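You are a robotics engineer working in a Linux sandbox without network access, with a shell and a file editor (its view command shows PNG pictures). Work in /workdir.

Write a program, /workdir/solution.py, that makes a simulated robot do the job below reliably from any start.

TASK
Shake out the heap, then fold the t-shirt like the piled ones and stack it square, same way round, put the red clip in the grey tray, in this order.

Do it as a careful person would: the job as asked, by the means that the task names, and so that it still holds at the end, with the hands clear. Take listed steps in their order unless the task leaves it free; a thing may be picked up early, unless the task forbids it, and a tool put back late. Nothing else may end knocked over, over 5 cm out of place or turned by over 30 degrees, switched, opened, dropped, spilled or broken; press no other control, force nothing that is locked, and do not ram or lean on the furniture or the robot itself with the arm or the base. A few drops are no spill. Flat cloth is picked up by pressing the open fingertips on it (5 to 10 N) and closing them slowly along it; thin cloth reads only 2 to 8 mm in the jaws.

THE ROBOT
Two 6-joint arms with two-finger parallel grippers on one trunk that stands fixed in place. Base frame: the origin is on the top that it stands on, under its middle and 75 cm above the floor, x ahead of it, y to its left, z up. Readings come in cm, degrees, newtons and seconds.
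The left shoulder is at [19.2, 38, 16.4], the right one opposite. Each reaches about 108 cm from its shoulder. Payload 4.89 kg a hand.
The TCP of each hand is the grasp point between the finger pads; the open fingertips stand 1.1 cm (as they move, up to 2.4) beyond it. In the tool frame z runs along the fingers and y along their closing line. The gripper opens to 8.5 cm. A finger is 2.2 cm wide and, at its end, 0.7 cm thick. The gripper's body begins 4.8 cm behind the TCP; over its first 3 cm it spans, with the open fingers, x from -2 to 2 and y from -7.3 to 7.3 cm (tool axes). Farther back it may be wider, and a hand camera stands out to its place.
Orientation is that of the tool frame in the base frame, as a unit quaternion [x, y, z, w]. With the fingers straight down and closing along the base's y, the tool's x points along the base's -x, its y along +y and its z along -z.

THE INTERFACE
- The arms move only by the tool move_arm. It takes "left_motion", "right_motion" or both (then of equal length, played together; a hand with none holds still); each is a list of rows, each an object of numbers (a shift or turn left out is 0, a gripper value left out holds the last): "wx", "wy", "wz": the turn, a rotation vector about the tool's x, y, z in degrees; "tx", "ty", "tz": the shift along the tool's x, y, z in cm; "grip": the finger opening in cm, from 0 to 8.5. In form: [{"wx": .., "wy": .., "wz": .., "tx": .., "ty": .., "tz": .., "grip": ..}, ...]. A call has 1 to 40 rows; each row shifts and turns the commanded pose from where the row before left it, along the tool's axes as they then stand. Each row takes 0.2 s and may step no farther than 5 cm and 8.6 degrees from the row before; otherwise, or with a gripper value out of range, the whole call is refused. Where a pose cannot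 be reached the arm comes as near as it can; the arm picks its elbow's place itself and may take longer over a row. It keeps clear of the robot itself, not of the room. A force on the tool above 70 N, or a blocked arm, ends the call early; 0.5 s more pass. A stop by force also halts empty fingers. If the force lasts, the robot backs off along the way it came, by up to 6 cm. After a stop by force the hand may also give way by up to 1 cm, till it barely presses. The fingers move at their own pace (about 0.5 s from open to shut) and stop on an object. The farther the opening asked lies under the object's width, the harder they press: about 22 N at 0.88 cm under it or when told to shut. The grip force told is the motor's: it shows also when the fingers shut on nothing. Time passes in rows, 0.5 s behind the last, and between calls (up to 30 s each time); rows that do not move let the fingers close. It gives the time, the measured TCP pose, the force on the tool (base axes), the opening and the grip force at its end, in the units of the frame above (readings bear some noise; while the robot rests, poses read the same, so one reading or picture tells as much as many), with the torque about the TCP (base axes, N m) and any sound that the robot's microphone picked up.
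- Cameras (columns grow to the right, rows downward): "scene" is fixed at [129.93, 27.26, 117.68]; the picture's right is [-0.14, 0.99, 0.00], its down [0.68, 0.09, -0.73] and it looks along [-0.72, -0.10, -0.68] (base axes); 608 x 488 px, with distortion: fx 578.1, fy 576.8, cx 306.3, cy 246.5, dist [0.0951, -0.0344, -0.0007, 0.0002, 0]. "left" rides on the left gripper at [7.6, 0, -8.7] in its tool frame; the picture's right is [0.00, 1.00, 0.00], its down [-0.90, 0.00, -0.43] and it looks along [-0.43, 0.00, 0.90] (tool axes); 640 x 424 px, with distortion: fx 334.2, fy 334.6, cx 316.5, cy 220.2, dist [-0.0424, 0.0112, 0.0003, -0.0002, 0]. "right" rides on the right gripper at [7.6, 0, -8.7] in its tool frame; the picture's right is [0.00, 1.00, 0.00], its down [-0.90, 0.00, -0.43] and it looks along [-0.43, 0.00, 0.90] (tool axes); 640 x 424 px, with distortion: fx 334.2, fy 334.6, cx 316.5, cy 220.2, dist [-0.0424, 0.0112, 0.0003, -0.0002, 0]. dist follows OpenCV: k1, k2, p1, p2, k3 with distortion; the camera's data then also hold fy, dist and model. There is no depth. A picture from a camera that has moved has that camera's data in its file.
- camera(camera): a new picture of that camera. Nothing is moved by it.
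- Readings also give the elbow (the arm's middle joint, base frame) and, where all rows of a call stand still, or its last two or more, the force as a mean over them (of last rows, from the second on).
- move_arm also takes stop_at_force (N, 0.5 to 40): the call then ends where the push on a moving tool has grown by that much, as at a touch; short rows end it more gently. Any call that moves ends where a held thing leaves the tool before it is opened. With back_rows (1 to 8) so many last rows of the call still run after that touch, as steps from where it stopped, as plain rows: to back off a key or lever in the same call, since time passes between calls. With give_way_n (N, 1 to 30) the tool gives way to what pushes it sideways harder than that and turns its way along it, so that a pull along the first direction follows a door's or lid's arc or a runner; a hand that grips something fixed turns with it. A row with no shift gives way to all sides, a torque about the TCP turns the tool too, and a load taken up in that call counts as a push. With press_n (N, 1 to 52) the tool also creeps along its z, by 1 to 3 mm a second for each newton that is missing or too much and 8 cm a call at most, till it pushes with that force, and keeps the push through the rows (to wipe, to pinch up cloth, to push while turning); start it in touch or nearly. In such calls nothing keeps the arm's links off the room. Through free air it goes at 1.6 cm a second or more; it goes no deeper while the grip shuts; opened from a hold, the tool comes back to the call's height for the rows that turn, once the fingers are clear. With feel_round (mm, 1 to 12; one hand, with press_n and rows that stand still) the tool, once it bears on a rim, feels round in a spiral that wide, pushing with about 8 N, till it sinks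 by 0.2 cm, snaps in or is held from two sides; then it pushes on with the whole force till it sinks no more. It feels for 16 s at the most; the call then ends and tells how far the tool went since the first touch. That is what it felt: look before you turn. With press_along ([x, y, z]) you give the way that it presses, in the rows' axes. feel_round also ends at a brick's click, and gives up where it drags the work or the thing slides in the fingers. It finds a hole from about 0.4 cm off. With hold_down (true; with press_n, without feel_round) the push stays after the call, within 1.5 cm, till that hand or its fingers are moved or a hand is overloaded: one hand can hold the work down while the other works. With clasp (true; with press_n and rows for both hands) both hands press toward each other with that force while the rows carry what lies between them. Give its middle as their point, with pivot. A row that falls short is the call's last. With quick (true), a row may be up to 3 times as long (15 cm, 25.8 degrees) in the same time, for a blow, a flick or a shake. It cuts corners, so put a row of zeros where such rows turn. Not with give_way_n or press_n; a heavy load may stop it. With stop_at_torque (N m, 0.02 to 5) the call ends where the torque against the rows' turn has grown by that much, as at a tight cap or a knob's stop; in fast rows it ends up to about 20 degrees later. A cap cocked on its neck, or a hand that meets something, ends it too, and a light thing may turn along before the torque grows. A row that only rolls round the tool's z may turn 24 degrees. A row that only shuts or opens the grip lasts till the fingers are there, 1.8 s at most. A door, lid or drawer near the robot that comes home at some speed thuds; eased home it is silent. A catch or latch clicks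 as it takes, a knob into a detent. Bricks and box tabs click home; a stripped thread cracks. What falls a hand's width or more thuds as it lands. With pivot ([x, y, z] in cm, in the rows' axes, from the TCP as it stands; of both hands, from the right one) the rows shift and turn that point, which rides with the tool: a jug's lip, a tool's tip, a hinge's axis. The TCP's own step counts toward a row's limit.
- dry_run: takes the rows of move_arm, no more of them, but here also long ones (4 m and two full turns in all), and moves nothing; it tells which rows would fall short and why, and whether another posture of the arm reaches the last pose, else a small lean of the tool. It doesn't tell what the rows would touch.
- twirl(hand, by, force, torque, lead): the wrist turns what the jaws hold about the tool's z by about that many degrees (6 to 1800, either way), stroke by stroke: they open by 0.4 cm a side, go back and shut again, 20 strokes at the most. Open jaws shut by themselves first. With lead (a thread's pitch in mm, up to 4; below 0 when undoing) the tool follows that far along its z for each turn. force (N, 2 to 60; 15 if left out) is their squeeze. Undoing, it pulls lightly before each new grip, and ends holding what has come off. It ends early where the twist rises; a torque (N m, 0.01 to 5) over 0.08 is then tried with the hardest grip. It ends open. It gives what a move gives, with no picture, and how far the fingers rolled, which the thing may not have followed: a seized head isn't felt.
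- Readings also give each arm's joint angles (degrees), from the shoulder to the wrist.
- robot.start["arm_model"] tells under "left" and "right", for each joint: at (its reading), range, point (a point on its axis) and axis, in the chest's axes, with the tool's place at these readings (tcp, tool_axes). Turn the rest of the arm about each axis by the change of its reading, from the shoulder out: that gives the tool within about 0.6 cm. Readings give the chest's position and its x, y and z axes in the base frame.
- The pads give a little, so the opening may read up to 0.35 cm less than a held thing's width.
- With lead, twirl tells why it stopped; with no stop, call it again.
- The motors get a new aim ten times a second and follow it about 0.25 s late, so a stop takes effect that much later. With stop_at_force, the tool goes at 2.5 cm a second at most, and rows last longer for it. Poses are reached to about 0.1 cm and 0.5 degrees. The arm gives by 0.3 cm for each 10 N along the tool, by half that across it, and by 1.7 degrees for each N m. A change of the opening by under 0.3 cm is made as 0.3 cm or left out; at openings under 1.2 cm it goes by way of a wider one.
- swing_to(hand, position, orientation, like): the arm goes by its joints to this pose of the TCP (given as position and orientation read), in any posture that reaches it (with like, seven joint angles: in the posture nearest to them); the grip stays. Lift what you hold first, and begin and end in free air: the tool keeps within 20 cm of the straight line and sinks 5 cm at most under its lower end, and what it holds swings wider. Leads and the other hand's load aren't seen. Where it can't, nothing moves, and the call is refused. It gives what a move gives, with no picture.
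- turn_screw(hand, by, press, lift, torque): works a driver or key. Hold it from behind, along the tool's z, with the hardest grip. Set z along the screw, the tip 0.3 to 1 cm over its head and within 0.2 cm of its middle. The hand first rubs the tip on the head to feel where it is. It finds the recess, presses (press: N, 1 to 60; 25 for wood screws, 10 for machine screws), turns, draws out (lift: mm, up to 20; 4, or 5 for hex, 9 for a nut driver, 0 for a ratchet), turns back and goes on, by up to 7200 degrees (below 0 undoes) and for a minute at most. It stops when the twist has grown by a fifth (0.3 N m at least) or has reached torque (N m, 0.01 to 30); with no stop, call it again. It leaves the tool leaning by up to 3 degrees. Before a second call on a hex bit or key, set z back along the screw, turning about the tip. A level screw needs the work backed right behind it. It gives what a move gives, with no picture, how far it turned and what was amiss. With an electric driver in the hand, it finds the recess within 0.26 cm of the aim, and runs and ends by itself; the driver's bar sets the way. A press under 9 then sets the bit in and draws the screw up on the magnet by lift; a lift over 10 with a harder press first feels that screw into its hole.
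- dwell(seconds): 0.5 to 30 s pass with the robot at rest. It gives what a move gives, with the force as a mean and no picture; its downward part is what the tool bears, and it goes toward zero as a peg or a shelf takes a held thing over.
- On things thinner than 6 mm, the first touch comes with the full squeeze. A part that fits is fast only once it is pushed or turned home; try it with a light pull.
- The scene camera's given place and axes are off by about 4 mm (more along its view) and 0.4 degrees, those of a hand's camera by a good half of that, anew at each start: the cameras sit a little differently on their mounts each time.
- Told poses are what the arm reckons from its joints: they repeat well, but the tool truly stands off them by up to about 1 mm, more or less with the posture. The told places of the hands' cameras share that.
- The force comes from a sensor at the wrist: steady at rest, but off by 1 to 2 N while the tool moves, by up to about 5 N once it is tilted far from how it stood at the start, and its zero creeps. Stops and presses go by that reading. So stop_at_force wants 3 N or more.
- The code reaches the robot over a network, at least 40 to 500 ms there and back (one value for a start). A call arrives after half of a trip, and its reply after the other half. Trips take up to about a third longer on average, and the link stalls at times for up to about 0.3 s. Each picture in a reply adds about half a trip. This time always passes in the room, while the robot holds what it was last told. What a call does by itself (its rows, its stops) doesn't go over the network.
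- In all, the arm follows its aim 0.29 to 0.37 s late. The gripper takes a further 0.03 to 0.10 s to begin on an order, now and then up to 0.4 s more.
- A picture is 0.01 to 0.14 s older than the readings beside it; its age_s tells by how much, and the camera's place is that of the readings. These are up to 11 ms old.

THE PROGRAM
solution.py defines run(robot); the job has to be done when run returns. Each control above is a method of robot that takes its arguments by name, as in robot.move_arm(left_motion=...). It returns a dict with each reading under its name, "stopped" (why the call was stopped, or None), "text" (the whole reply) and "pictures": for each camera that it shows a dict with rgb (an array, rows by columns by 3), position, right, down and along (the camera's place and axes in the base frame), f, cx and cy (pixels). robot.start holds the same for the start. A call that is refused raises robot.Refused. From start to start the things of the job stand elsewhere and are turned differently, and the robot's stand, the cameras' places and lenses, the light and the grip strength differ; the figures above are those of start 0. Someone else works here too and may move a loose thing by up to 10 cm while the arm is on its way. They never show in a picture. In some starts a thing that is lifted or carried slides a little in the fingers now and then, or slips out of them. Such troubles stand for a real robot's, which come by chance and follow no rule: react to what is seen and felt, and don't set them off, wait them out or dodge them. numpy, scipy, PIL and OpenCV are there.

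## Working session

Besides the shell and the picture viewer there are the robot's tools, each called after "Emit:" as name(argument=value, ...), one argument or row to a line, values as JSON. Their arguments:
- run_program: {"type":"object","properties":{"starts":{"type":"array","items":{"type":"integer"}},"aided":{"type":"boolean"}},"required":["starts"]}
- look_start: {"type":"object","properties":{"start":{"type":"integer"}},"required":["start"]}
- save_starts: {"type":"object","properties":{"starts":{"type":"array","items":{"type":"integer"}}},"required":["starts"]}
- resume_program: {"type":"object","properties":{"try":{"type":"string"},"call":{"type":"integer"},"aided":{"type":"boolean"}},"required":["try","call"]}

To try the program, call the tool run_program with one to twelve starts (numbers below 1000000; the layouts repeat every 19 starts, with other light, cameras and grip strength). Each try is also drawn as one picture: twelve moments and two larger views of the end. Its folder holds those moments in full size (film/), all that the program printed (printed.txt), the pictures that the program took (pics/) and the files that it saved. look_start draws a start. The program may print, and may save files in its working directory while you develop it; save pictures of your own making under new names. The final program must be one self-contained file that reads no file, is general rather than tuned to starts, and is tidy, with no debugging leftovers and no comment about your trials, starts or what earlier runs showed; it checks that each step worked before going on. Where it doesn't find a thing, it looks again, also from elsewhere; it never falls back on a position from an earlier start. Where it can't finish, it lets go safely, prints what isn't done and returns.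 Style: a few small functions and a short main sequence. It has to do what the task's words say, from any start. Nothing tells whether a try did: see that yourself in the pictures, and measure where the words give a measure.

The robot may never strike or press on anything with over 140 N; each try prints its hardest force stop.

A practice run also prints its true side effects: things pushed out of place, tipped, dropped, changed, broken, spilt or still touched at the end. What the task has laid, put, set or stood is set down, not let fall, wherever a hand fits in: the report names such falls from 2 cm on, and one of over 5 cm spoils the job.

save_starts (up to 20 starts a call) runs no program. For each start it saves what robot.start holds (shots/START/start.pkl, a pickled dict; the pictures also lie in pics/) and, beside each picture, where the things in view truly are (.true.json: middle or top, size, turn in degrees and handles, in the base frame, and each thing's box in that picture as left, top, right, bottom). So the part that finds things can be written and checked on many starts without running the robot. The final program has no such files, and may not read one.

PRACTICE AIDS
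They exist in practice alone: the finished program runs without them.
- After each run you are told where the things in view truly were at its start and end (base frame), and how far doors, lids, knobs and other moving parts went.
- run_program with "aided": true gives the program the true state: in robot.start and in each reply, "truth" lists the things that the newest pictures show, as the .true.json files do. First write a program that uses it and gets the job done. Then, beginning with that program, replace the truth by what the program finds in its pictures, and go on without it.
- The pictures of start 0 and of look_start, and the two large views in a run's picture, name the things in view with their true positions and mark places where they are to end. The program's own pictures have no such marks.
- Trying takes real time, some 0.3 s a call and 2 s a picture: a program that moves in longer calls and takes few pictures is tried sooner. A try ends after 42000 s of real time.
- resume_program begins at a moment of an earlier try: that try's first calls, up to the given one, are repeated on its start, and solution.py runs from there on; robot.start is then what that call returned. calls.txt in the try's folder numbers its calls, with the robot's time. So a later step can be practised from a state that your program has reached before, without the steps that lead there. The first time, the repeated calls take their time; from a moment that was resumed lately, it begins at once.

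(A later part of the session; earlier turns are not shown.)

```bash
cd /workdir; mkdir -p dev; cat > dev/lib.py <<'EOF'
import time, pickle
import numpy as np, cv2
from scipy.spatial.transform import Rotation as Rot, Slerp

DOWN = Rot.from_quat([0, 1, 0, 0])
HANDS = ('left', 'right')

def down(yaw=0.0, pitch=0.0, roll=0.0):
    """fingers down; yaw about base z; pitch about tool y (+: fingertips toward tool +x); roll about tool x"""
    return Rot.from_euler('z', yaw, degrees=True) * DOWN * Rot.from_euler('y', pitch, degrees=True) * Rot.from_euler('x', roll, degrees=True)

class Cam:
    def __init__(s, p):
        s.rgb = p.get('rgb'); s.pos = np.array(p['position'], float)
        s.R = np.array([p['right'], p['down'], p['along']], float)
        s.K = np.array([[p['f'], 0, p['cx']], [0, p.get('fy', p['f']), p['cy']], [0, 0, 1]])
        s.dist = np.array(p.get('dist', np.zeros(5)), float)
    def project(s, P):
        c = (np.asarray(P, float) - s.pos) @ s.R.T
        z = np.maximum(c[..., 2], 1e-3)
        x, y = c[..., 0] / z, c[..., 1] / z
        r2 = np.minimum(x * x + y * y, 2.0)
        k1, k2, p1, p2, k3 = s.dist
        g = 1 + r2 * (k1 + r2 * (k2 + r2 * k3))
        u = x * g + 2 * p1 * x * y + p2 * (r2 + 2 * x * x)
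        v = y * g + p1 * (r2 + 2 * y * y) + 2 * p2 * x * y
        return np.stack([s.K[0, 0] * u + s.K[0, 2], s.K[1, 1] * v + s.K[1, 2]], -1)
    def rays(s, uv):
        uv = np.asarray(uv, float)
        n = cv2.undistortPoints(uv.reshape(-1, 1, 2), s.K, s.dist).reshape(-1, 2)
        d = np.c_[n, np.ones(len(n))] @ s.R
        return (d / np.linalg.norm(d, axis=1, keepdims=True)).reshape(uv.shape[:-1] + (3,))
    def on_plane(s, uv, z=0.0):
        d = s.rays(uv)
        return s.pos + d * ((z - s.pos[2]) / d[..., 2:3])
    def ortho(s, x0, x1, y0, y1, z=0.0, res=0.15):
        X, Y = np.meshgrid(np.arange(x0, x1, res), np.arange(y0, y1, res), indexing='ij')
        uv = s.project(np.stack([X, Y, X * 0 + z], -1)).astype(np.float32)
        return cv2.remap(s.rgb, uv[..., 0], uv[..., 1], cv2.INTER_CUBIC)

class Bot:
    def __init__(s, robot):
        s.r = robot; s.last = robot.start; s.n = 0; s.t0 = time.time()
    def pos(s, h): return np.array(s.last[h + '_position'], float)
    def rot(s, h): return Rot.from_quat(s.last[h + '_orientation'])
    def force(s, h): return np.array(s.last[h + '_wrist_force'], float)
    def width(s, h): return s.last[h + '_width']
    def rows(s, h, poses):
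        p, R = s.pos(h), s.rot(h); out = []
        for q, Q, g in poses:
            t = R.inv().apply(np.array(q, float) - p); w = (R.inv() * Q).as_rotvec(degrees=True)
            row = dict(zip(('tx', 'ty', 'tz', 'wx', 'wy', 'wz'), map(float, np.r_[t, w])))
            if g is not None: row['grip'] = float(g)
            out.append(row); p, R = np.array(q, float), Q
        return out
    def play(s, paths, **kw):
        n = max(len(v) for v in paths.values())
        paths = {h: v + [v[-1]] * (n - len(v)) for h, v in paths.items()}
        rows = {h: s.rows(h, v) for h, v in paths.items()}
        for i in range(0, n, 40):
            t = time.time()
            s.last = s.r.move_arm(**{h + '_motion': v[i:i + 40] for h, v in rows.items()}, **kw)
            s.log('move', t)
            if s.last['stopped']: break
        return s.last
    def log(s, what, t):
        s.n += 1; L = s.last
        print(f"[{s.n}] {what} t={L['time']:.1f} real={time.time()-t:.1f}", *[f"{h[0].upper()} {np.round(s.pos(h),1)} F{np.round(s.force(h),1)} w{s.width(h):.2f}" for h in HANDS], L['stopped'] or '')
    def go(s, step=4.5, turn=8.0, opts={}, **ways):
        """ways: hand=[(pos, rot, grip), ...]; both hands reach their k-th waypoints together"""
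        ways = {h: (w if isinstance(w, list) else [w]) for h, w in ways.items()}
        cur = {h: (s.pos(h), s.rot(h)) for h in ways}; paths = {h: [] for h in ways}
        for k in range(max(len(w) for w in ways.values())):
            tg = {}
            for h, w in ways.items():
                e = tuple(w[min(k, len(w) - 1)]) + (None, None)
                tg[h] = (cur[h][0] if e[0] is None else np.array(e[0], float), cur[h][1] if e[1] is None else e[1], e[2])
            n = max(1, int(np.ceil(max(max(np.linalg.norm(tg[h][0] - cur[h][0]) / step, np.degrees((cur[h][1].inv() * tg[h][1]).magnitude()) / turn) for h in ways))))
            for h in ways:
                w = (cur[h][1].inv() * tg[h][1]).as_rotvec()
                for i in range(1, n + 1):
                    paths[h].append((cur[h][0] + (tg[h][0] - cur[h][0]) * i / n, cur[h][1] * Rot.from_rotvec(w * i / n), tg[h][2]))
                cur[h] = tg[h][:2]
        return s.play(paths, **opts)
    def look(s, c):
        t = time.time(); r = s.r.camera(camera=c)
        if 'left_position' in r: s.last = r
        s.log('cam ' + c, t)
        if 'truth' in r:
            for th in r['truth'] if isinstance(r['truth'], list) else r['truth'].get('things', []):
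                if th.get('name') == 'teal t-shirt': print('   ', th)
        return Cam(r['pictures'][c])
EOF
cat > dev/mk.sh <<'EOF'
#!/bin/bash
# usage: dev/mk.sh < body  -> solution.py = lib + body
cat /workdir/dev/lib.py - > /workdir/solution.py
EOF
chmod +x dev/mk.sh
dev/mk.sh <<'EOF'
def run(robot):
    b = Bot(robot)
    import os; print(os.getcwd())
    b.go(left=((42, 40, 45), down(0, 25.5)), right=((42, -20, 45), down(0, 25.5)))
    print(b.last['text']); print(list(b.last.keys()), list(b.last['pictures'].keys()))
    b.look('left'); b.look('right')
    print(b.last['text']); print(list(b.last.keys()))
    b.go(right=((35, -25, 22), down(0, 25.5)))
    b.look('right')
    b.go(left=((35, 12, 30), down(0, 25.5)), right=((35, -30, 40), down(0)))
    b.look('left'); b.look('scene')
EOF
```

```text
(no output)
```

Emit:
run_program(
  starts=[0],
  aided=true,
)

```text
start 0: the program ran to its end; ended at 8 s after 8 calls; force stops 0; side effects: none; picture: runs/002_start0/film.png
truly, at the start (base frame, cm): teal t-shirt middle [26.9, 10.1, 3.7], its own corners (two of the hem, then the upper outer ends) [[18.9, 10.1, 0.2], [26.3, 11.3, 0.1], [31.8, 0.7, 0.1], [21.5, 18.3, 0.1]], the middle of its top edge [35.2, 8.8, 0.5], 19% lying open; red clip middle [30.9, 50.8, 1.6], turned 156.0 degrees; grey tray top [21.2, 44.1, 1.0], turned 95.0 degrees; washcloth middle [17.0, 59.8, 2.2], its own corners [[18.1, 64.6, 0.3], [10.9, 55.8, 0.3], [20.4, 57.7, 3.9], [26.3, 66.8, 0.3]], 28% lying open; clip tray middle [21.2, 44.1, 2.0], turned 95.0 degrees; returns board middle [26.4, 44.5, 0.3], turned 95.0 degrees; folded teal t-shirt middle [31.0, -25.0, 3.7], turned 88.0 degrees; folded teal t-shirt middle [31.2, -24.0, 1.6], turned 86.0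 degrees; stock board middle [31.8, -24.6, 0.3], turned 87.0 degrees
truly, at the end (base frame, cm): teal t-shirt middle [26.9, 10.1, 3.7], its own corners (two of the hem, then the upper outer ends) [[18.9, 10.1, 0.2], [26.3, 11.3, 0.1], [31.8, 0.7, 0.1], [21.5, 18.3, 0.1]], the middle of its top edge [35.2, 8.8, 0.5], 19% lying open; red clip middle [30.9, 50.8, 1.6], turned 156.0 degrees; grey tray top [21.2, 44.1, 1.0], turned 95.0 degrees; folded teal t-shirt middle [31.0, -25.0, 3.7], turned 88.0 degrees; folded teal t-shirt middle [31.2, -24.0, 1.6], turned 86.0 degrees; stock board middle [31.8, -24.6, 0.3], turned 87.0 degrees; returns board middle [26.4, 44.5, 0.3], turned 95.0 degrees
truly, parts that move: left drawer of the table slides from 0 (shut) to 310 (open) mm: 0 at the start, 0 to 0 on the way, 0 at the end
.1, -12.8]
left_elbow: [4.3, 40.8, 58.9]
right_position: [41.99, -20.03, 45.07]
right_orientation: [0.0, 0.976, 0.0, -0.22]
right_wrist_force: [0.4, 0.1, 0.2]
right_ft_torque: [0.02, 0.09, -0.03]
right_width: 8.53
right_grasp_force: 0.0
right_joint angles: [10.2, 4.4, 0.0, 67.1, 46.5, 85.6, 9.2]
right_elbow: [9.11, -40.71, 58.8]
left joints allow a turn about the tool's z of: [160.0, -180.0]
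right joints allow a turn about the tool's z of: [160.0, -180.0]
chest position: [-0.0, -0.01, 16.39]
chest axes: [[1.0, -0.0002, 0.0], [0.0002, 1.0, 0.0], [0.0, 0.0, 1.0]]
['stopped', 'text', 'time', 'left_position', 'left_orientation', 'left_wrist_force', 'left_ft_torque', 'left_width', 'left_grasp_force', 'left_joint angles', 'left_elbow', 'right_position', 'right_orientation', 'right_wrist_force', 'right_ft_torque', 'right_width', 'right_grasp_force', 'right_joint angles', 'right_elbow', "left joints allow a turn about the tool's z of", "right joints allow a turn about the tool's z of", 'chest position', 'chest axes', 'truth', 'pictures']
[4] move t=5.0 real=1.4 L [42.  39.9 45. ] F[ 0.6 -0.3  0.4] w8.53 R [ 34.9 -25.   22. ] F[0.1 0.2 0.3] w8.53 
[5] cam right t=5.0 real=0.7 L [42.  39.9 45. ] F[ 0.6 -0.3  0.4] w8.53 R [ 34.9 -25.   22. ] F[0.1 0.2 0.3] w8.53 
    {'name': 'teal t-shirt', 'centre': [26.9, 10.1, 3.7], 'corners': [[19.1, 7.9, 0.8], [32.2, -0.5, 0.6], [31.4, 18.5, 0.4], [19.9, 20.5, 0.5]], 'top_z': 12.4, 'own_corners': [[18.9, 10.1, 0.2], [26.3, 11.3, 0.1], [31.8, 0.7, 0.1], [21.5, 18.3, 0.1]], 'lies_open': 0.19, 'neck': [35.2, 8.8, 0.5]}
[6] move t=7.8 real=1.6 L [35.1 12.  29.9] F[1.1 0.  1.1] w8.53 R [ 35. -30.  40.] F[-0.1  0.2 -0.5] w8.53 
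[7] cam left t=7.8 real=0.6 L [35.1 12.  29.9] F[1.1 0.  1.1] w8.53 R [ 35. -30.  40.] F[-0.1  0.2 -0.5] w8.53 
    {'name': 'teal t-shirt', 'centre': [26.9, 10.1, 3.7], 'corners': [[19.1, 7.9, 0.8], [32.2, -0.5, 0.6], [31.4, 18.5, 0.4], [19.9, 20.5, 0.5]], 'top_z': 12.4, 'own_corners': [[18.9, 10.1, 0.2], [26.3, 11.3, 0.1], [31.8, 0.7, 0.1], [21.5, 18.3, 0.1]], 'lies_open': 0.19, 'neck': [35.2, 8.8, 0.5]}
[8] cam scene t=7.8 real=0.6 L [35.1 12.  29.9] F[1.1 0.  1.1] w8.53 R [ 35. -30.  40.] F[-0.1  0.2 -0.5] w8.53 
    {'name': 'teal t-shirt', 'centre': [26.9, 10.1, 3.7], 'corners': [[19.1, 7.9, 0.8], [32.2, -0.5, 0.6], [31.4, 18.5, 0.4], [19.9, 20.5, 0.5]], 'top_z': 12.4, 'own_corners': [[18.9, 10.1, 0.2], [26.3, 11.3, 0.1], [31.8, 0.7, 0.1], [21.5, 18.3, 0.1]], 'lies_open': 0.19, 'neck': [35.2, 8.8, 0.5]}
```

```bash
cd /workdir; ls -R runs/002_start0; cat runs/002_start0/calls.txt; head -40 runs/002_start0/printed.txt
```

```text
runs/002_start0:
calls.txt
film
film.png
pics
printed.txt
solution.py

runs/002_start0/film:
00_0s.png
01_0s.png
02_5s.png
03_5s.png
04_5s.png
05_5s.png
06_8s.png
07_8s.png
08_8s.png
09_8s.png
10_8s.png
11_8s.png

runs/002_start0/pics:
000_left.json
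000_left.png
000_right.json
000_right.png
000_scene.json
000_scene.png
002_left.json
002_left.png
003_right.json
003_right.png
005_right.json
005_right.png
008_left.json
008_left.png
009_scene.json
009_scene.png
1 2.6 s move_arm
2 2.7 s camera
3 2.9 s camera
4 5.0 s move_arm
5 5.1 s camera
6 7.8 s move_arm
7 7.9 s camera
8 8.1 s camera
/workdir/runs/002_start0
[1] move t=2.6 real=1.5 L [42.  39.9 45. ] F[ 0.2 -0.2  0.9] w8.53 R [ 42.  -20.   45.1] F[0.4 0.1 0.2] w8.53 
time: 2.6
left_position: [41.97, 39.9, 45.0]
left_orientation: [0.0, 0.976, 0.001, -0.22]
left_wrist_force: [0.2, -0.2, 0.9]
left_ft_torque: [0.02, -0.01, -0.01]
left_width: 8.53
left_grasp_force: 0.0
left_joint angles: [-14.1, -2.6, 0.0, 74.5, 47.2, 96.1, -12.8]
left_elbow: [4.3, 40.8, 58.9]
right_position: [41.99, -20.03, 45.07]
right_orientation: [0.0, 0.976, 0.0, -0.22]
right_wrist_force: [0.4, 0.1, 0.2]
right_ft_torque: [0.02, 0.09, -0.03]
right_width: 8.53
right_grasp_force: 0.0
right_joint angles: [10.2, 4.4, 0.0, 67.1, 46.5, 85.6, 9.2]
right_elbow: [9.11, -40.71, 58.8]
left joints allow a turn about the tool's z of: [160.0, -180.0]
right joints allow a turn about the tool's z of: [160.0, -180.0]
chest position: [-0.0, -0.01, 16.39]
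chest axes: [[1.0, -0.0002, 0.0], [0.0002, 1.0, 0.0], [0.0, 0.0, 1.0]]
['stopped', 'text', 'time', 'left_position', 'left_orientation', 'left_wrist_force', 'left_ft_torque', 'left_width', 'left_grasp_force', 'left_joint angles', 'left_elbow', 'right_position', 'right_orientation', 'right_wrist_force', 'right_ft_torque', 'right_width', 'right_grasp_force', 'right_joint angles', 'right_elbow', "left joints allow a turn about the tool's z of", "right joints allow a turn about the tool's z of", 'chest position', 'chest axes', 'truth', 'pictures'] []
[2] cam left t=2.6 real=0.7 L [42.  39.9 45. ] F[ 0.2 -0.2  0.9] w8.53 R [ 42.  -20.   45.1] F[0.4 0.1 0.2] w8.53 
    {'name': 'teal t-shirt', 'centre': [26.9, 10.1, 3.7], 'corners': [[19.1, 7.9, 0.8], [32.2, -0.5, 0.6], [31.4, 18.5, 0.4], [19.9, 20.5, 0.5]], 'top_z': 12.4, 'own_corners': [[18.9, 10.1, 0.2], [26.3, 11.3, 0.1], [31.8, 0.7, 0.1], [21.5, 18.3, 0.1]], 'lies_open': 0.19, 'neck': [35.2, 8.8, 0.5]}
[3] cam right t=2.6 real=0.7 L [42.  39.9 45. ] F[ 0.2 -0.2  0.9] w8.53 R [ 42.  -20.   45.1] F[0.4 0.1 0.2] w8.53 
    {'name': 'teal t-shirt', 'centre': [26.9, 10.1, 3.7], 'corners': [[19.1, 7.9, 0.8], [32.2, -0.5, 0.6], [31.4, 18.5, 0.4], [19.9, 20.5, 0.5]], 'top_z': 12.4, 'own_corners': [[18.9, 10.1, 0.2], [26.3, 11.3, 0.1], [31.8, 0.7, 0.1], [21.5, 18.3, 0.1]], 'lies_open': 0.19, 'neck': [35.2, 8.8, 0.5]}
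time: 2.6
left_position: [41.97, 39.9, 45.0]
left_orientation: [0.0, 0.976, 0.001, -0.22]
left_wrist_force: [0.2, -0.2, 0.9]
left_ft_torque: [0.02, -0.01, -0.01]
left_width: 8.53
left_grasp_force: 0.0
left_joint angles: [-14.1, -2.6, 0.0, 74.5, 47.2, 96.1, -12.8]
left_elbow: [4.3, 40.8, 58.9]
right_position: [41.99, -20.03, 45.07]
right_orientation: [0.0, 0.976, 0.0, -0.22]
right_wrist_force: [0.4, 0.1, 0.2]
```

View /workdir/runs/002_start0/film.png

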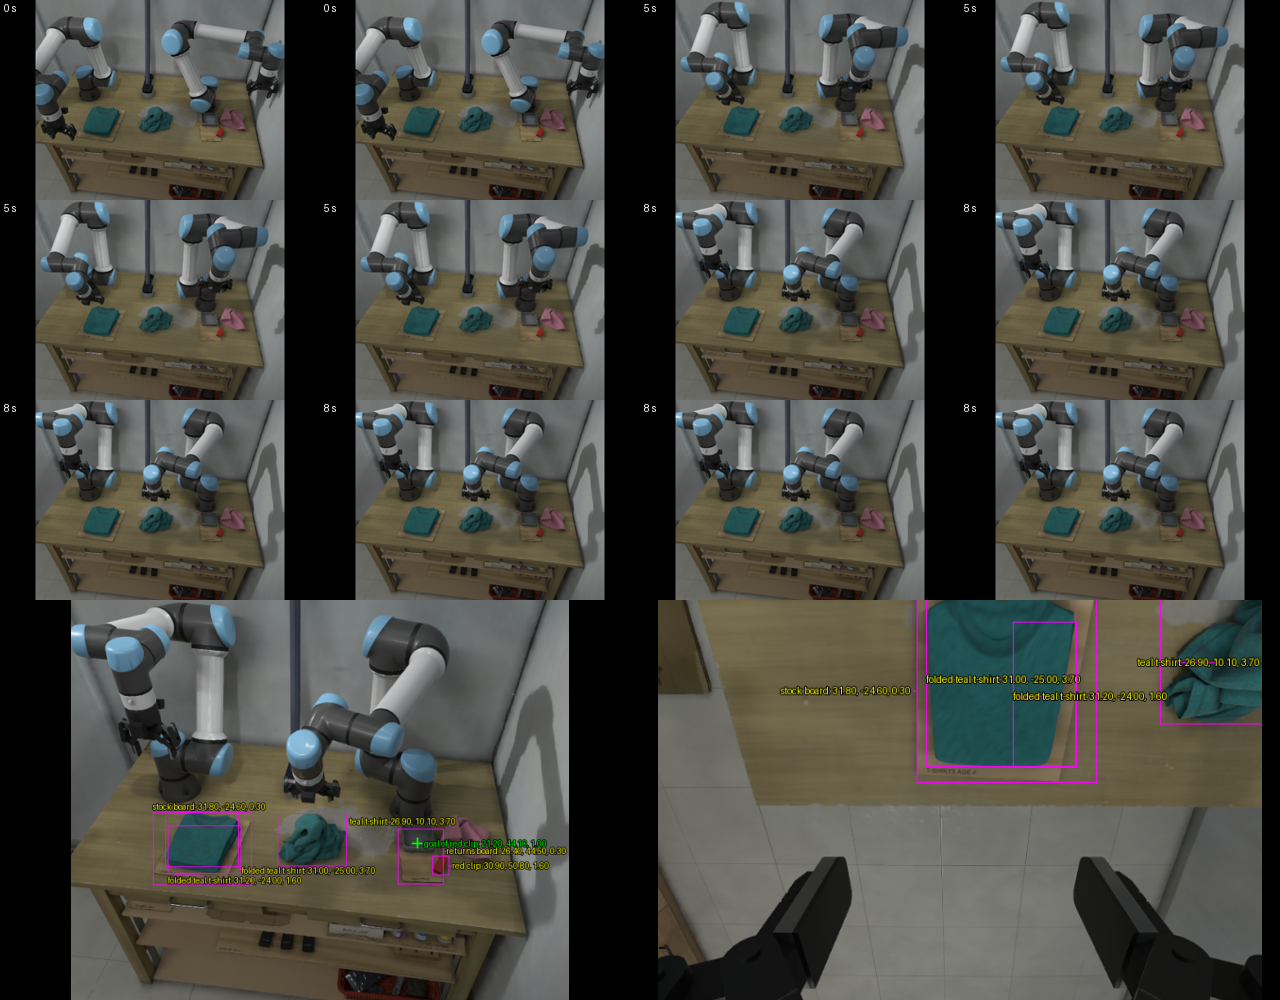

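```bash
cd /workdir; cat > dev/mont.py <<'EOF'
import sys, glob, cv2, numpy as np, os
# usage: mont.py out cols width files...
out, cols, w = sys.argv[1], int(sys.argv[2]), int(sys.argv[3])
ims = []
for f in sys.argv[4:]:
    im = cv2.imread(f); s = w / im.shape[1]
    im = cv2.resize(im, None, fx=s, fy=s, interpolation=cv2.INTER_AREA if s < 1 else cv2.INTER_CUBIC)[:, :w]
    g = float(os.environ.get('GAIN', 1)); im = np.clip(im * g, 0, 255).astype(np.uint8)
    lab = os.path.basename(f)[:-4]
    if os.environ.get('DIRS'): lab = f.split('/')[1].split('_', 1)[-1] + ' ' + lab
    cv2.putText(im, lab, (3, 14), 0, 0.45, (0, 255, 255), 1); ims.append(im)
h = max(i.shape[0] for i in ims)
ims = [cv2.copyMakeBorder(i, 0, h - i.shape[0], 0, w - i.shape[1], 0) for i in ims]
while len(ims) % cols: ims.append(ims[0] * 0)
cv2.imwrite('/workdir/view/' + out + '.png', np.vstack([np.hstack(ims[i:i + cols]) for i in range(0, len(ims), cols)]))
EOF
GAIN=1.5 python3 dev/mont.py a 2 800 runs/002_start0/pics/00[2358]_*.png; cat runs/002_start0/pics/005_right.json
```

```text
{"position": [31.86, -24.99, 33.08], "right": [-0.001, 1.0, 0.0023], "down": [1.0, 0.001, -0.0011], "along": [-0.0011, 0.0023, -1.0], "f": 334.2, "cx": 316.5, "cy": 220.2, "fy": 334.6, "dist": [-0.0424, 0.0112, 0.0003, -0.0002, 0], "model": "radial", "age_s": 0.017}
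```

View /workdir/view/a.png

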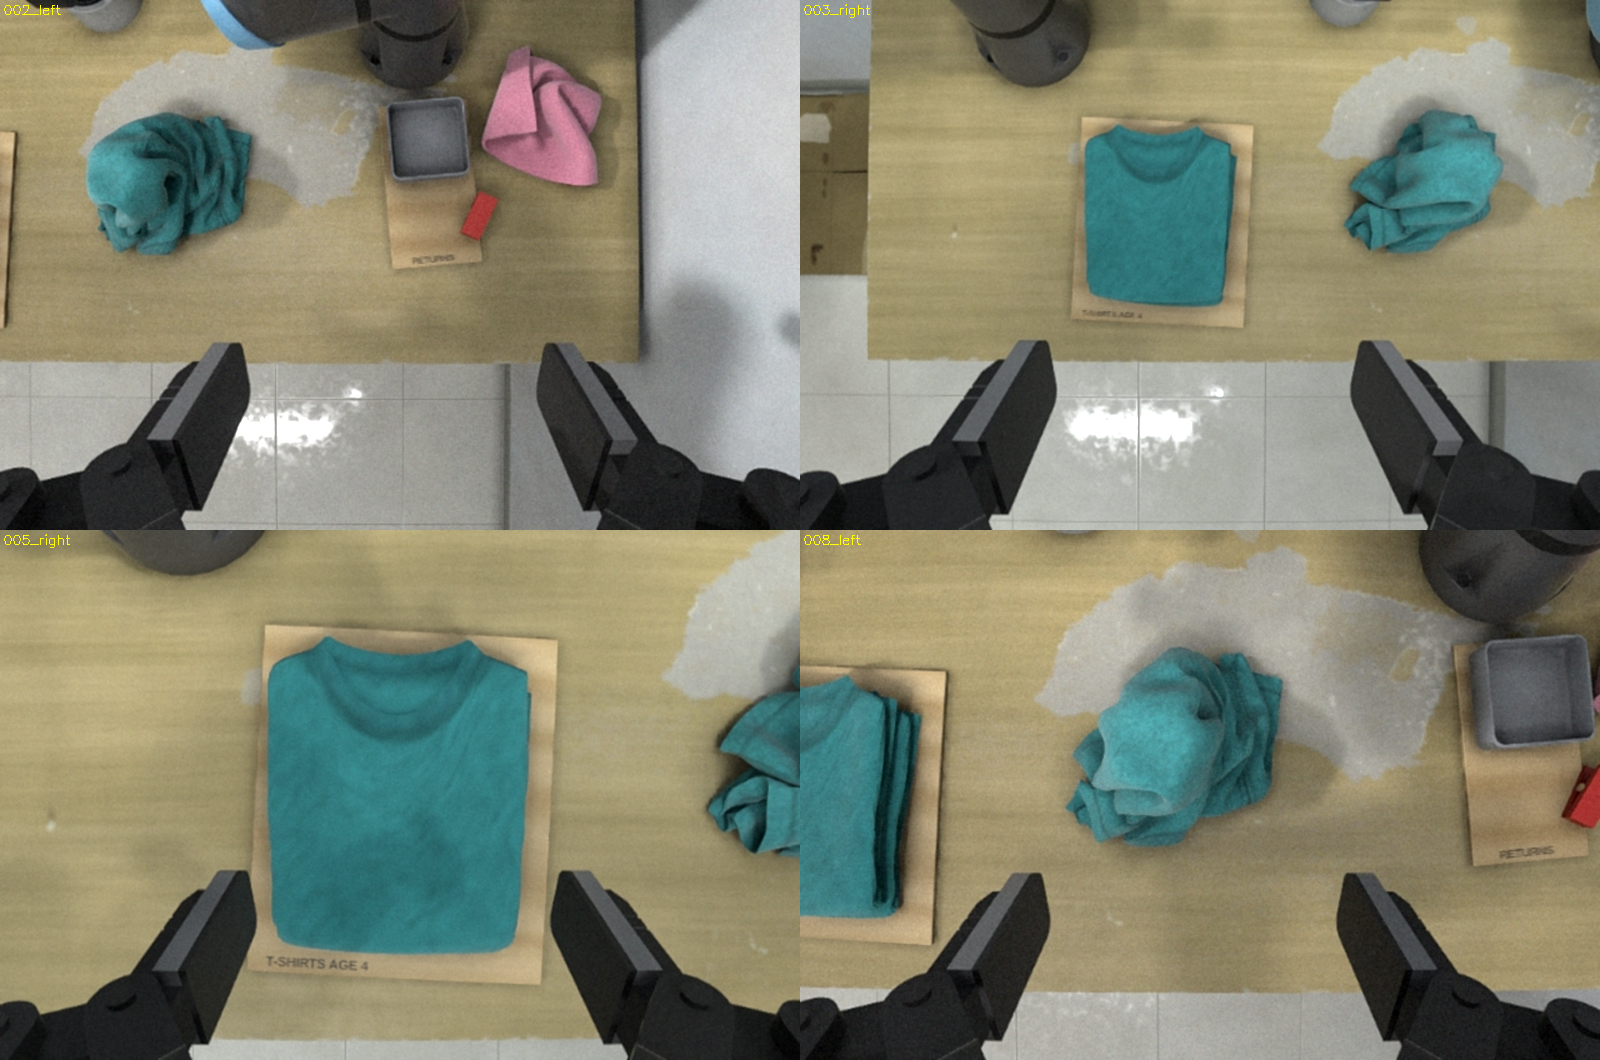

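```bash
cd /workdir; cat >> dev/lib.py <<'EOF'

CAM_T = np.array([7.6, 0, -8.7]); CAM_TILT = 25.5
def cam_pose(eye, target, up=(0, 0, 1)):
    """TCP pose that puts the hand camera at eye, looking at target; picture's up along 'up'"""
    eye = np.array(eye, float); a = np.array(target, float) - eye; a /= np.linalg.norm(a)
    r = np.cross(a, up); r /= np.linalg.norm(r); d = np.cross(a, r)
    Rc = Rot.from_matrix(np.c_[-d, r, a])
    R = Rc * Rot.from_euler('y', CAM_TILT, degrees=True)
    return eye - R.apply(CAM_T), R
EOF
dev/mk.sh <<'EOF'
def run(robot):
    b = Bot(robot)
    b.go(left=[((35, 40, 31), down(0)), ((27, 10, 22), down(0))], right=((42, -28, 35), down(0)))
    b.go(left=((27, 10, 8), down(0)), step=3)
    b.play({'left': [(b.pos('left'), b.rot('left'), 0)] * 5})
    b.go(left=((35, 10, 65), down(0)))
    b.look('scene')
    p, R = cam_pose((38, -35, 45), (35, 10, 35))
    print(p, R.as_matrix())
    b.go(right=(p, R))
    print(b.last['text'])
    b.look('right'); b.look('scene'); b.look('left')
EOF
```

```text
(no output)
```

Emit:
run_program(
  starts=[0],
  aided=true,
)

```text
start 0: the program ran to its end; ended at 21 s after 9 calls; force stops 0; side effects: returned tee is still touched; picture: runs/003_start0/film.png
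truly, at the start (base frame, cm): teal t-shirt middle [26.9, 10.1, 3.7], its own corners (two of the hem, then the upper outer ends) [[18.9, 10.1, 0.2], [26.3, 11.3, 0.1], [31.8, 0.7, 0.1], [21.5, 18.3, 0.1]], the middle of its top edge [35.2, 8.8, 0.5], 19% lying open; red clip middle [30.9, 50.8, 1.6], turned 156.0 degrees; grey tray top [21.2, 44.1, 1.0], turned 95.0 degrees; washcloth middle [17.0, 59.8, 2.2], its own corners [[18.1, 64.6, 0.3], [10.9, 55.8, 0.3], [20.4, 57.7, 3.9], [26.3, 66.8, 0.3]], 28% lying open; clip tray middle [21.2, 44.1, 2.0], turned 95.0 degrees; returns board middle [26.4, 44.5, 0.3], turned 95.0 degrees; folded teal t-shirt middle [31.0, -25.0, 3.7], turned 88.0 degrees; folded teal t-shirt middle [31.2, -24.0, 1.6], turned 86.0 degrees; stock board middle [31.8, -24.6, 0.3], turned 87.0 degrees
truly, at the end (base frame, cm): teal t-shirt middle [34.0, 10.1, 54.6], its own corners (two of the hem, then the upper outer ends) [[31.5, 6.4, 45.1], [32.5, 9.0, 52.1], [40.3, 12.2, 44.7], [27.3, 11.4, 39.8]], the middle of its top edge [36.6, 16.1, 48.1], 13% lying open; red clip middle [30.9, 50.8, 1.6], turned 156.0 degrees; grey tray top [21.2, 44.1, 1.0], turned 95.0 degrees; folded teal t-shirt middle [31.0, -25.0, 3.7], turned 88.0 degrees; folded teal t-shirt middle [31.2, -24.0, 1.6], turned 86.0 degrees; stock board middle [31.8, -24.6, 0.3], turned 87.0 degrees
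truly, parts that move: right drawer of the table slides from 0 (shut) to 310 (open) mm: 0 at the start, 0 to 0 on the way, 0 at the end; brown mailer right front ear turns from 90 (shut) to 0 (open) degrees: -0 at the start, -0 to -0 on the way, -0 at the end; left drawer of the table slides from 0 (shut) to 310 (open) mm: 0 at the start, 0 to 0 on the way, 0 at the end; brown mailer front wall turns from 90 (shut) to 0 (open) degrees: 0 at the start, 0 to 0 on the way, 0 at the end
': 68.6, 'own_corners': [[31.6, 6.4, 45.2], [32.5, 9.0, 52.2], [40.2, 12.5, 44.7], [27.0, 11.4, 39.9]], 'lies_open': 0.14, 'neck': [36.4, 16.2, 48.2]}
[ 37.3224065  -24.83609752  39.55151824] [[ 1.49613363e-02  9.97785158e-01 -6.48146371e-02]
 [-2.24420045e-01  6.65190105e-02  9.72219556e-01]
 [ 9.74377648e-01  5.55111512e-17  2.24918203e-01]]
[6] move t=19.9 real=40.8 L [35.2 10.  65. ] F[ 0.6 -0.2 -0.1] w0.75 R [ 37.4 -24.9  39.6] F[ 0.1  1.2 -1.9] w8.53 
time: 19.9
left_position: [35.21, 10.02, 64.95]
left_orientation: [0.0, 1.0, 0.0, -0.003]
left_wrist_force: [0.6, -0.2, -0.1]
left_ft_torque: [0.04, 0.08, 0.0]
left_width: 0.75
left_grasp_force: 7.2
left_joint angles: [29.5, 9.8, 0.0, 28.2, 37.7, 89.9, 29.6]
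left_elbow: [11.89, 37.8, 58.29]
right_position: [37.36, -24.88, 39.58]
right_orientation: [-0.427, -0.453, -0.534, 0.572]
right_wrist_force: [0.1, 1.2, -1.9]
right_ft_torque: [0.44, 0.07, -0.1]
right_width: 8.53
right_grasp_force: 0.1
right_joint angles: [-34.6, -2.5, 0.0, 115.6, 2.6, 40.1, -15.7]
right_elbow: [4.9, -40.4, 58.92]
right joints allow a turn about the tool's z of: [190.0, -160.0]
chest position: [-0.0, -0.01, 16.39]
chest axes: [[1.0, 0.0, 0.0], [0.0, 1.0, 0.0], [0.0, 0.0, 1.0]]
[7] cam right t=19.9 real=2.1 L [35.2 10.  65. ] F[ 0.6 -0.2 -0.1] w0.75 R [ 37.4 -24.9  39.6] F[ 0.1  1.2 -1.9] w8.53 
    {'name': 'teal t-shirt', 'centre': [34.0, 10.1, 54.6], 'corners': [[25.7, 5.4, 46.7], [36.9, 4.1, 50.3], [41.9, 15.9, 53.4], [30.1, 16.5, 43.8]], 'top_z': 68.5, 'own_corners': [[31.5, 6.4, 45.1], [32.5, 9.0, 52.1], [40.3, 12.2, 44.7], [27.3, 11.4, 39.8]], 'lies_open': 0.13, 'neck': [36.6, 16.1, 48.1]}
[8] cam scene t=19.9 real=3.1 L [35.2 10.  65. ] F[ 0.6 -0.2 -0.1] w0.75 R [ 37.4 -24.9  39.6] F[ 0.1  1.2 -1.9] w8.53 
    {'name': 'teal t-shirt', 'centre': [34.0, 10.0, 54.6], 'corners': [[25.7, 5.4, 46.7], [36.9, 4.1, 50.3], [41.9, 15.9, 53.4], [30.0, 16.5, 43.8]], 'top_z': 68.5, 'own_corners': [[31.5, 6.4, 45.1], [32.5, 9.0, 52.1], [40.3, 12.2, 44.7], [27.3, 11.4, 39.8]], 'lies_open': 0.13, 'neck': [36.6, 16.1, 48.1]}
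[9] cam left t=19.9 real=2.3 L [35.2 10.  65. ] F[ 0.6 -0.2 -0.1] w0.75 R [ 37.4 -24.9  39.6] F[ 0.1  1.2 -1.9] w8.53 
    {'name': 'teal t-shirt', 'centre': [34.0, 10.1, 54.6], 'corners': [[25.7, 5.5, 46.7], [36.9, 4.1, 50.3], [41.9, 15.9, 53.4], [30.1, 16.5, 43.8]], 'top_z': 68.5, 'own_corners': [[31.5, 6.4, 45.1], [32.5, 9.0, 52.1], [40.3, 12.2, 44.7], [27.3, 11.4, 39.8]], 'lies_open': 0.13, 'neck': [36.6, 16.1, 48.1]}
```

```bash
cd /workdir; grep '^\[[0-9]*\] ' runs/003_start0/printed.txt; ls runs/003_start0/pics; GAIN=1.5 python3 dev/mont.py a 2 700 $(ls runs/003_start0/pics/*.png | tail -3) runs/003_start0/film/11*
```

```text
[1] move t=3.9 real=2.3 L [27. 10. 22.] F[ 1.  -0.5  0.5] w8.53 R [ 42. -28.  35.] F[ 1.1 -0.3  0.6] w8.53 
[2] move t=5.7 real=4.3 L [27. 10.  8.] F[ 0.7 -0.1  1.4] w8.53 R [ 42. -28.  35.] F[ 1.  -0.4  0.1] w8.53 
[3] move t=12.3 real=81.3 L [27. 10.  8.] F[ 0.4 -0.4  1.7] w0.75 R [ 42. -28.  35.] F[ 0.9 -0.3  0.4] w8.53 
[4] move t=15.7 real=45.8 L [35.2 10.  65. ] F[ 0.2 -0.4 -0.4] w0.75 R [ 42. -28.  35.] F[ 0.9 -0.4  0.5] w8.53 
[5] cam scene t=15.7 real=2.1 L [35.2 10.  65. ] F[ 0.2 -0.4 -0.4] w0.75 R [ 42. -28.  35.] F[ 0.9 -0.4  0.5] w8.53 
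[6] move t=19.9 real=40.8 L [35.2 10.  65. ] F[ 0.6 -0.2 -0.1] w0.75 R [ 37.4 -24.9  39.6] F[ 0.1  1.2 -1.9] w8.53 
[7] cam right t=19.9 real=2.1 L [35.2 10.  65. ] F[ 0.6 -0.2 -0.1] w0.75 R [ 37.4 -24.9  39.6] F[ 0.1  1.2 -1.9] w8.53 
[8] cam scene t=19.9 real=3.1 L [35.2 10.  65. ] F[ 0.6 -0.2 -0.1] w0.75 R [ 37.4 -24.9  39.6] F[ 0.1  1.2 -1.9] w8.53 
[9] cam left t=19.9 real=2.3 L [35.2 10.  65. ] F[ 0.6 -0.2 -0.1] w0.75 R [ 37.4 -24.9  39.6] F[ 0.1  1.2 -1.9] w8.53 
000_left.json
000_left.png
000_right.json
000_right.png
000_scene.json
000_scene.png
007_scene.json
007_scene.png
009_right.json
009_right.png
010_scene.json
010_scene.png
011_left.json
011_left.png
```

View /workdir/view/a.png

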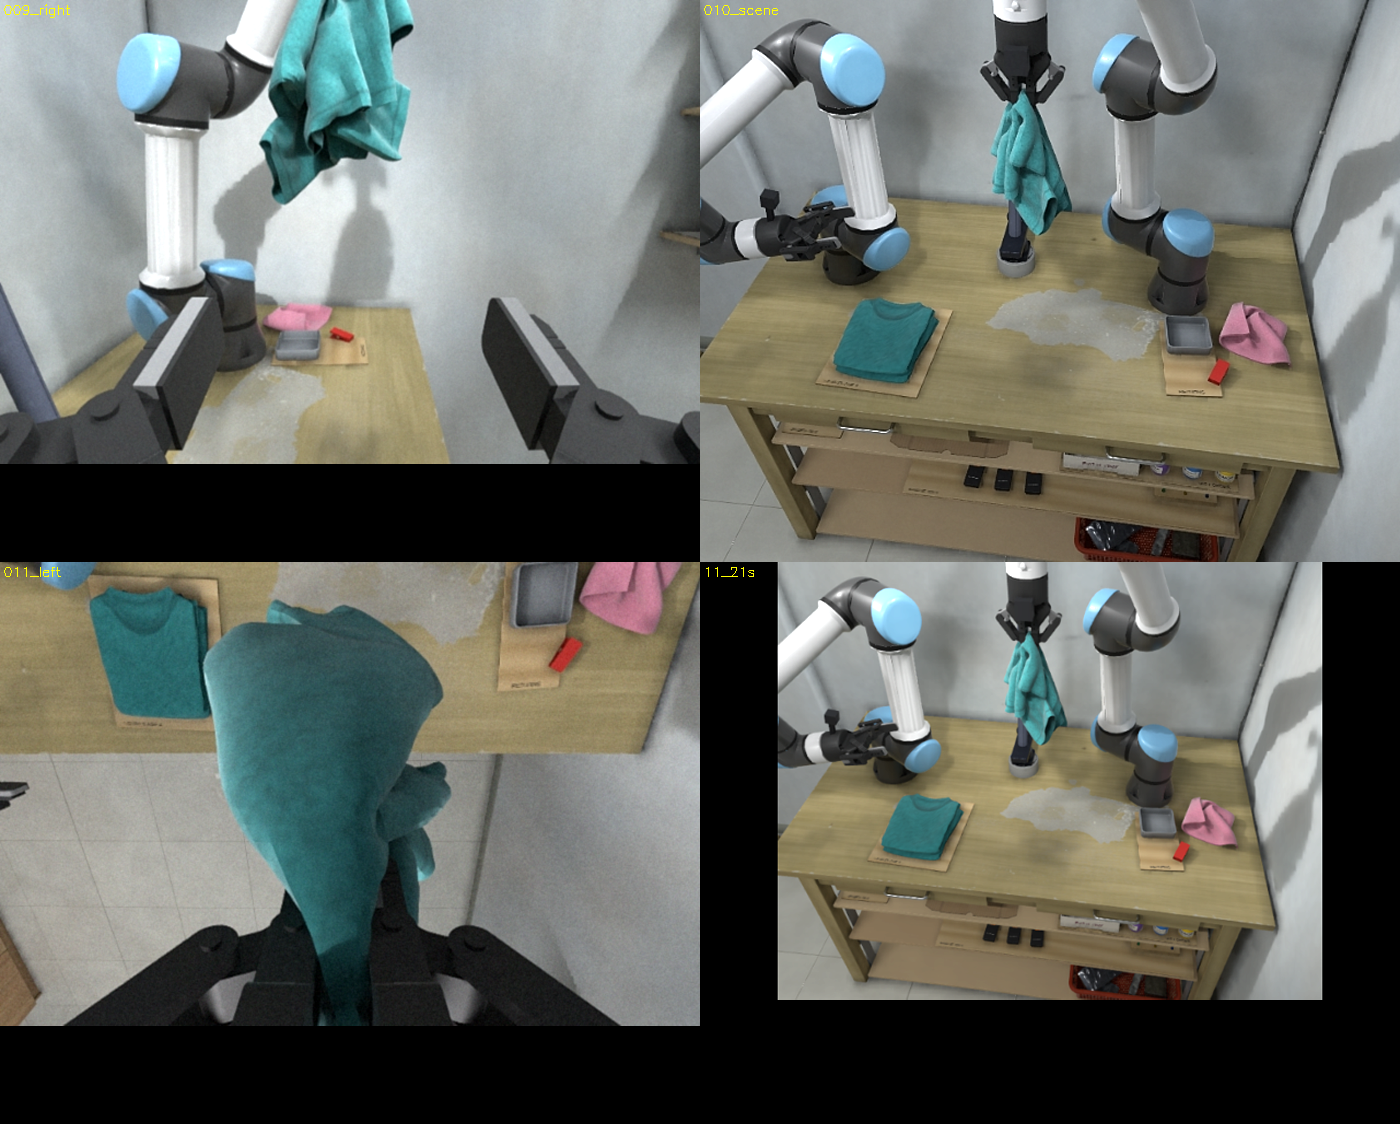

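```bash
cd /workdir; dev/mk.sh <<'EOF'
def run(robot):
    b = Bot(robot)
    b.go(left=[((35, 40, 31), down(0)), ((43, 27, 8), down(0))], right=((42, -28, 35), down(0)))
    for w in (8.5, 7, 5, 4, 3, 2, 0):
        b.go(left=((43, 27, 3.2), down(0), w)); robot.dwell(seconds=0.5)
        b.go(left=((43, 27, 0), down(0), w), step=0.2, opts=dict(stop_at_force=4))
        b.last = robot.dwell(seconds=0.5)
        print('W', w, b.width('left'), b.pos('left'), b.force('left'))
    print(b.last['text'])
    b.go(left=((35, 20, 25), down(0), 4))
    def dry(h, p, R):
        rows = b.rows(h, [((p[0], p[1], 20), R, None), (p, R, None)])
        return robot.dry_run(**{h + '_motion': rows})
    t = time.time()
    r = dry('left', (12, 30, 2), down(0)); print(r, time.time() - t)
    r = dry('left', (32, 20, 2), down(0)); print(r, time.time() - t)
EOF
```

```text
(no output)
```

Emit:
run_program(
  starts=[0],
)

```text
start 0: the program ran to its end; ended at 47 s after 32 calls; force stops 0; side effects: none; picture: runs/004_start0/film.png
truly, at the start (base frame, cm): teal t-shirt middle [26.9, 10.1, 3.7], its own corners (two of the hem, then the upper outer ends) [[18.9, 10.1, 0.2], [26.3, 11.3, 0.1], [31.8, 0.7, 0.1], [21.5, 18.3, 0.1]], the middle of its top edge [35.2, 8.8, 0.5], 19% lying open; red clip middle [30.9, 50.8, 1.6], turned 156.0 degrees; grey tray top [21.2, 44.1, 1.0], turned 95.0 degrees; washcloth middle [17.0, 59.8, 2.2], its own corners [[18.1, 64.6, 0.3], [10.9, 55.8, 0.3], [20.4, 57.7, 3.9], [26.3, 66.8, 0.3]], 28% lying open; clip tray middle [21.2, 44.1, 2.0], turned 95.0 degrees; returns board middle [26.4, 44.5, 0.3], turned 95.0 degrees; folded teal t-shirt middle [31.0, -25.0, 3.7], turned 88.0 degrees; folded teal t-shirt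 middle [31.2, -24.0, 1.6], turned 86.0 degrees; stock board middle [31.8, -24.6, 0.3], turned 87.0 degrees
truly, at the end (base frame, cm): teal t-shirt middle [26.9, 10.1, 3.7], its own corners (two of the hem, then the upper outer ends) [[18.9, 10.1, 0.2], [26.3, 11.3, 0.1], [31.8, 0.7, 0.1], [21.5, 18.3, 0.1]], the middle of its top edge [35.2, 8.8, 0.5], 19% lying open; red clip middle [30.9, 50.8, 1.6], turned 156.0 degrees; grey tray top [21.2, 44.1, 1.0], turned 95.0 degrees; folded teal t-shirt middle [31.0, -25.0, 3.7], turned 88.0 degrees; folded teal t-shirt middle [31.2, -24.0, 1.6], turned 86.0 degrees; returns board middle [26.4, 44.5, 0.3], turned 95.0 degrees; stock board middle [31.8, -24.6, 0.3], turned 87.0 degrees; clip tray middle [21.2, 44.1, 2.0], turned 95.0 degrees; right drawer of the table middle [30.2, 34.0, -9.5], slid to 0.0 (shut 0.0, open 31.0)
truly, parts that move: right drawer of the table slides from 0 (shut) to 310 (open) mm: 0 at the start, 0 to 0 on the way, 0 at the end; brown mailer right front ear turns from 90 (shut) to 0 (open) degrees: -0 at the start, -0 to -0 on the way, -0 at the end
w2.99 R [ 42. -28.  35.] F[ 0.8 -0.4 -0.3] w8.53 stopped in row 6 (left hand): the force on the tool changed by as much as was asked; the commanded pose now lies on the row's line, as far along as the tool got
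W 3 2.99 [42.96 26.97  2.44] [-0.3 -0.1  0.8]
[12] move t=35.0 real=1.0 L [43.1 27.   3.2] F[-0.1 -0.6  0.6] w2.01 R [ 42. -28.  35.] F[ 0.7 -0.4  0. ] w8.53 
[13] move t=38.0 real=1.2 L [43.  27.   2.5] F[0.6 0.  1.2] w2.01 R [ 42. -28.  35.] F[ 0.5 -0.4 -0.1] w8.53 stopped in row 6 (left hand): the force on the tool changed by as much as was asked; the commanded pose now lies on the row's line, as far along as the tool got
W 2 2.01 [43.06 27.01  2.49] [0.8 0.  0.7]
[14] move t=40.9 real=1.2 L [43.  27.   3.2] F[ 0.6 -0.4  0.5] w0.00 R [ 42. -28.  35.] F[ 1.  -0.4 -0.1] w8.53 
[15] move t=43.9 real=1.5 L [43.  27.   2.5] F[ 0.3 -0.3  0.5] w0.00 R [ 42. -28.  35.] F[ 0.6 -0.7 -0.1] w8.53 stopped in row 6 (left hand): the force on the tool changed by as much as was asked; the commanded pose now lies on the row's line, as far along as the tool got
W 0 0.0 [42.97 27.    2.47] [ 0.5 -0.1 -0.2]
time: 45.0
left_position: [42.97, 27.0, 2.47]
left_orientation: [-0.001, 1.0, 0.0, 0.001]
left_wrist_force: [0.5, -0.1, -0.2]
left_mean force: [0.53, -0.16, 0.03]
left_ft_torque: [0.04, 0.07, 0.0]
left_width: 0.0
left_grasp_force: 17.7
left_joint angles: [2.5, 6.6, 0.0, 138.1, 144.7, 90.0, 2.6]
left_elbow: [10.81, 41.11, 58.6]
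right_position: [42.01, -27.99, 34.99]
right_orientation: [0.0, 1.0, 0.0, 0.0]
right_wrist_force: [0.7, -0.4, 0.0]
right_mean force: [0.64, -0.51, -0.17]
right_ft_torque: [0.08, 0.1, -0.03]
right_width: 8.53
right_grasp_force: 0.0
right_joint angles: [1.0, -17.6, 0.0, 104.3, 86.6, 90.0, 1.0]
right_elbow: [-6.92, -41.49, 56.89]
chest position: [-0.0, -0.01, 16.39]
chest axes: [[1.0, 0.0, 0.0], [0.0, 1.0, 0.0], [0.0, 0.0, 1.0]]
[16] move t=47.0 real=1.3 L [35.1 20.1 25. ] F[ 0.2 -0.1 -0.6] w4.01 R [ 42. -28.  35.] F[ 0.8 -0.5 -0.1] w8.53 
{'stopped': None, 'text': "left hand would fall short: row 1, 2 (row 1: the arm would meet the robot's body; short by 3.9 cm and 0.0 degrees; no clear posture reaches the last pose from here)", 'left hand would fall short': "row 1, 2 (row 1: the arm would meet the robot's body; short by 3.9 cm and 0.0 degrees; no clear posture reaches the last pose from here)", 'pictures': {}} 0.46201133728027344
{'stopped': None, 'text': 'every row is in reach', 'every row is in reach': '', 'pictures': {}} 0.5871624946594238
```

```bash
cd /workdir; grep -E '^W|move' runs/004_start0/printed.txt | cut -c1-200 | tail -32; tail -2 runs/004_start0/printed.txt | cut -c1-1500
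```

```text
[1] move t=3.7 real=2.5 L [43.  26.9  8. ] F[ 0.8 -0.8  0.7] w8.53 R [ 42. -28.  35.] F[ 0.9 -0.6  0. ] w8.53 
[2] move t=4.9 real=0.8 L [43.1 27.   3.2] F[ 0.4 -0.7  0.9] w8.53 R [ 42. -28.  35.] F[ 0.8 -0.2 -0.3] w8.53 
[3] move t=9.2 real=2.3 L [43.  27.   1.2] F[ 0.6 -0.8  1.5] w8.53 R [ 42. -28.  35.] F[ 0.5 -0.6  0. ] w8.53 stopped in row 13 (left hand): the force on the tool changed by as much as was asked; the 
W 8.5 8.53 [43.02 27.    1.15] [ 0.3 -0.7  0.9]
[4] move t=11.3 real=0.7 L [43.  27.   3.2] F[ 0.5  0.4 -0.6] w7.00 R [ 42. -28.  35.] F[ 0.7 -0.6  0.1] w8.53 
[5] move t=15.1 real=1.6 L [43.  27.   1.7] F[-0.1 -0.1  1.1] w7.00 R [ 42. -28.  35.] F[ 0.9 -0.7  0.1] w8.53 stopped in row 10 (left hand): the force on the tool changed by as much as was asked; the
W 7 7.0 [42.99 27.05  1.7 ] [-0.5  0.3  0.8]
[6] move t=17.9 real=1.0 L [43.  27.   3.2] F[ 0.3 -0.5 -0.1] w5.00 R [ 42. -28.  35.] F[ 0.8 -0.6  0. ] w8.53 
[7] move t=21.2 real=1.4 L [43.  27.   2.2] F[ 0.1 -0.4  1.6] w5.00 R [ 42. -28.  35.] F[ 0.8 -0.3 -0.1] w8.53 stopped in row 8 (left hand): the force on the tool changed by as much as was asked; the 
W 5 5.0 [43.02 26.99  2.16] [ 0.  -0.4  1.5]
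[8] move t=23.3 real=0.7 L [43.  27.   3.2] F[ 0.4 -1.3  0.2] w4.01 R [ 42. -28.  35.] F[ 0.7 -0.3 -0.1] w8.53 
[9] move t=26.5 real=1.3 L [43.  27.   2.3] F[-0.1 -0.1  1.6] w4.01 R [ 42. -28.  35.] F[ 0.7 -0.5  0.2] w8.53 stopped in row 7 (left hand): the force on the tool changed by as much as was asked; the 
W 4 4.01 [42.99 26.99  2.32] [-0.1 -0.2  1.3]
[10] move t=29.2 real=1.0 L [43.  27.   3.2] F[-0.8 -0.1  0.1] w2.99 R [ 42. -28.  35.] F[ 0.7 -0.3 -0.4] w8.53 
[11] move t=32.3 real=1.2 L [43.  27.   2.4] F[ 0.2 -0.1  1.4] w2.99 R [ 42. -28.  35.] F[ 0.8 -0.4 -0.3] w8.53 stopped in row 6 (left hand): the force on the tool changed by as much as was asked; the
W 3 2.99 [42.96 26.97  2.44] [-0.3 -0.1  0.8]
[12] move t=35.0 real=1.0 L [43.1 27.   3.2] F[-0.1 -0.6  0.6] w2.01 R [ 42. -28.  35.] F[ 0.7 -0.4  0. ] w8.53 
[13] move t=38.0 real=1.2 L [43.  27.   2.5] F[0.6 0.  1.2] w2.01 R [ 42. -28.  35.] F[ 0.5 -0.4 -0.1] w8.53 stopped in row 6 (left hand): the force on the tool changed by as much as was asked; the co
W 2 2.01 [43.06 27.01  2.49] [0.8 0.  0.7]
[14] move t=40.9 real=1.2 L [43.  27.   3.2] F[ 0.6 -0.4  0.5] w0.00 R [ 42. -28.  35.] F[ 1.  -0.4 -0.1] w8.53 
[15] move t=43.9 real=1.5 L [43.  27.   2.5] F[ 0.3 -0.3  0.5] w0.00 R [ 42. -28.  35.] F[ 0.6 -0.7 -0.1] w8.53 stopped in row 6 (left hand): the force on the tool changed by as much as was asked; the
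W 0 0.0 [42.97 27.    2.47] [ 0.5 -0.1 -0.2]
[16] move t=47.0 real=1.3 L [35.1 20.1 25. ] F[ 0.2 -0.1 -0.6] w4.01 R [ 42. -28.  35.] F[ 0.8 -0.5 -0.1] w8.53 
{'stopped': None, 'text': "left hand would fall short: row 1, 2 (row 1: the arm would meet the robot's body; short by 3.9 cm and 0.0 degrees; no clear posture reaches the last pose from here)", 'left hand would fall short': "row 1, 2 (row 1: the arm would meet the robot's body; short by 3.9 cm and 0.0 degrees; no clear posture reaches the last pose from here)", 'pictures': {}} 0.46201133728027344
{'stopped': None, 'text': 'every row is in reach', 'every row is in reach': '', 'pictures': {}} 0.5871624946594238
```

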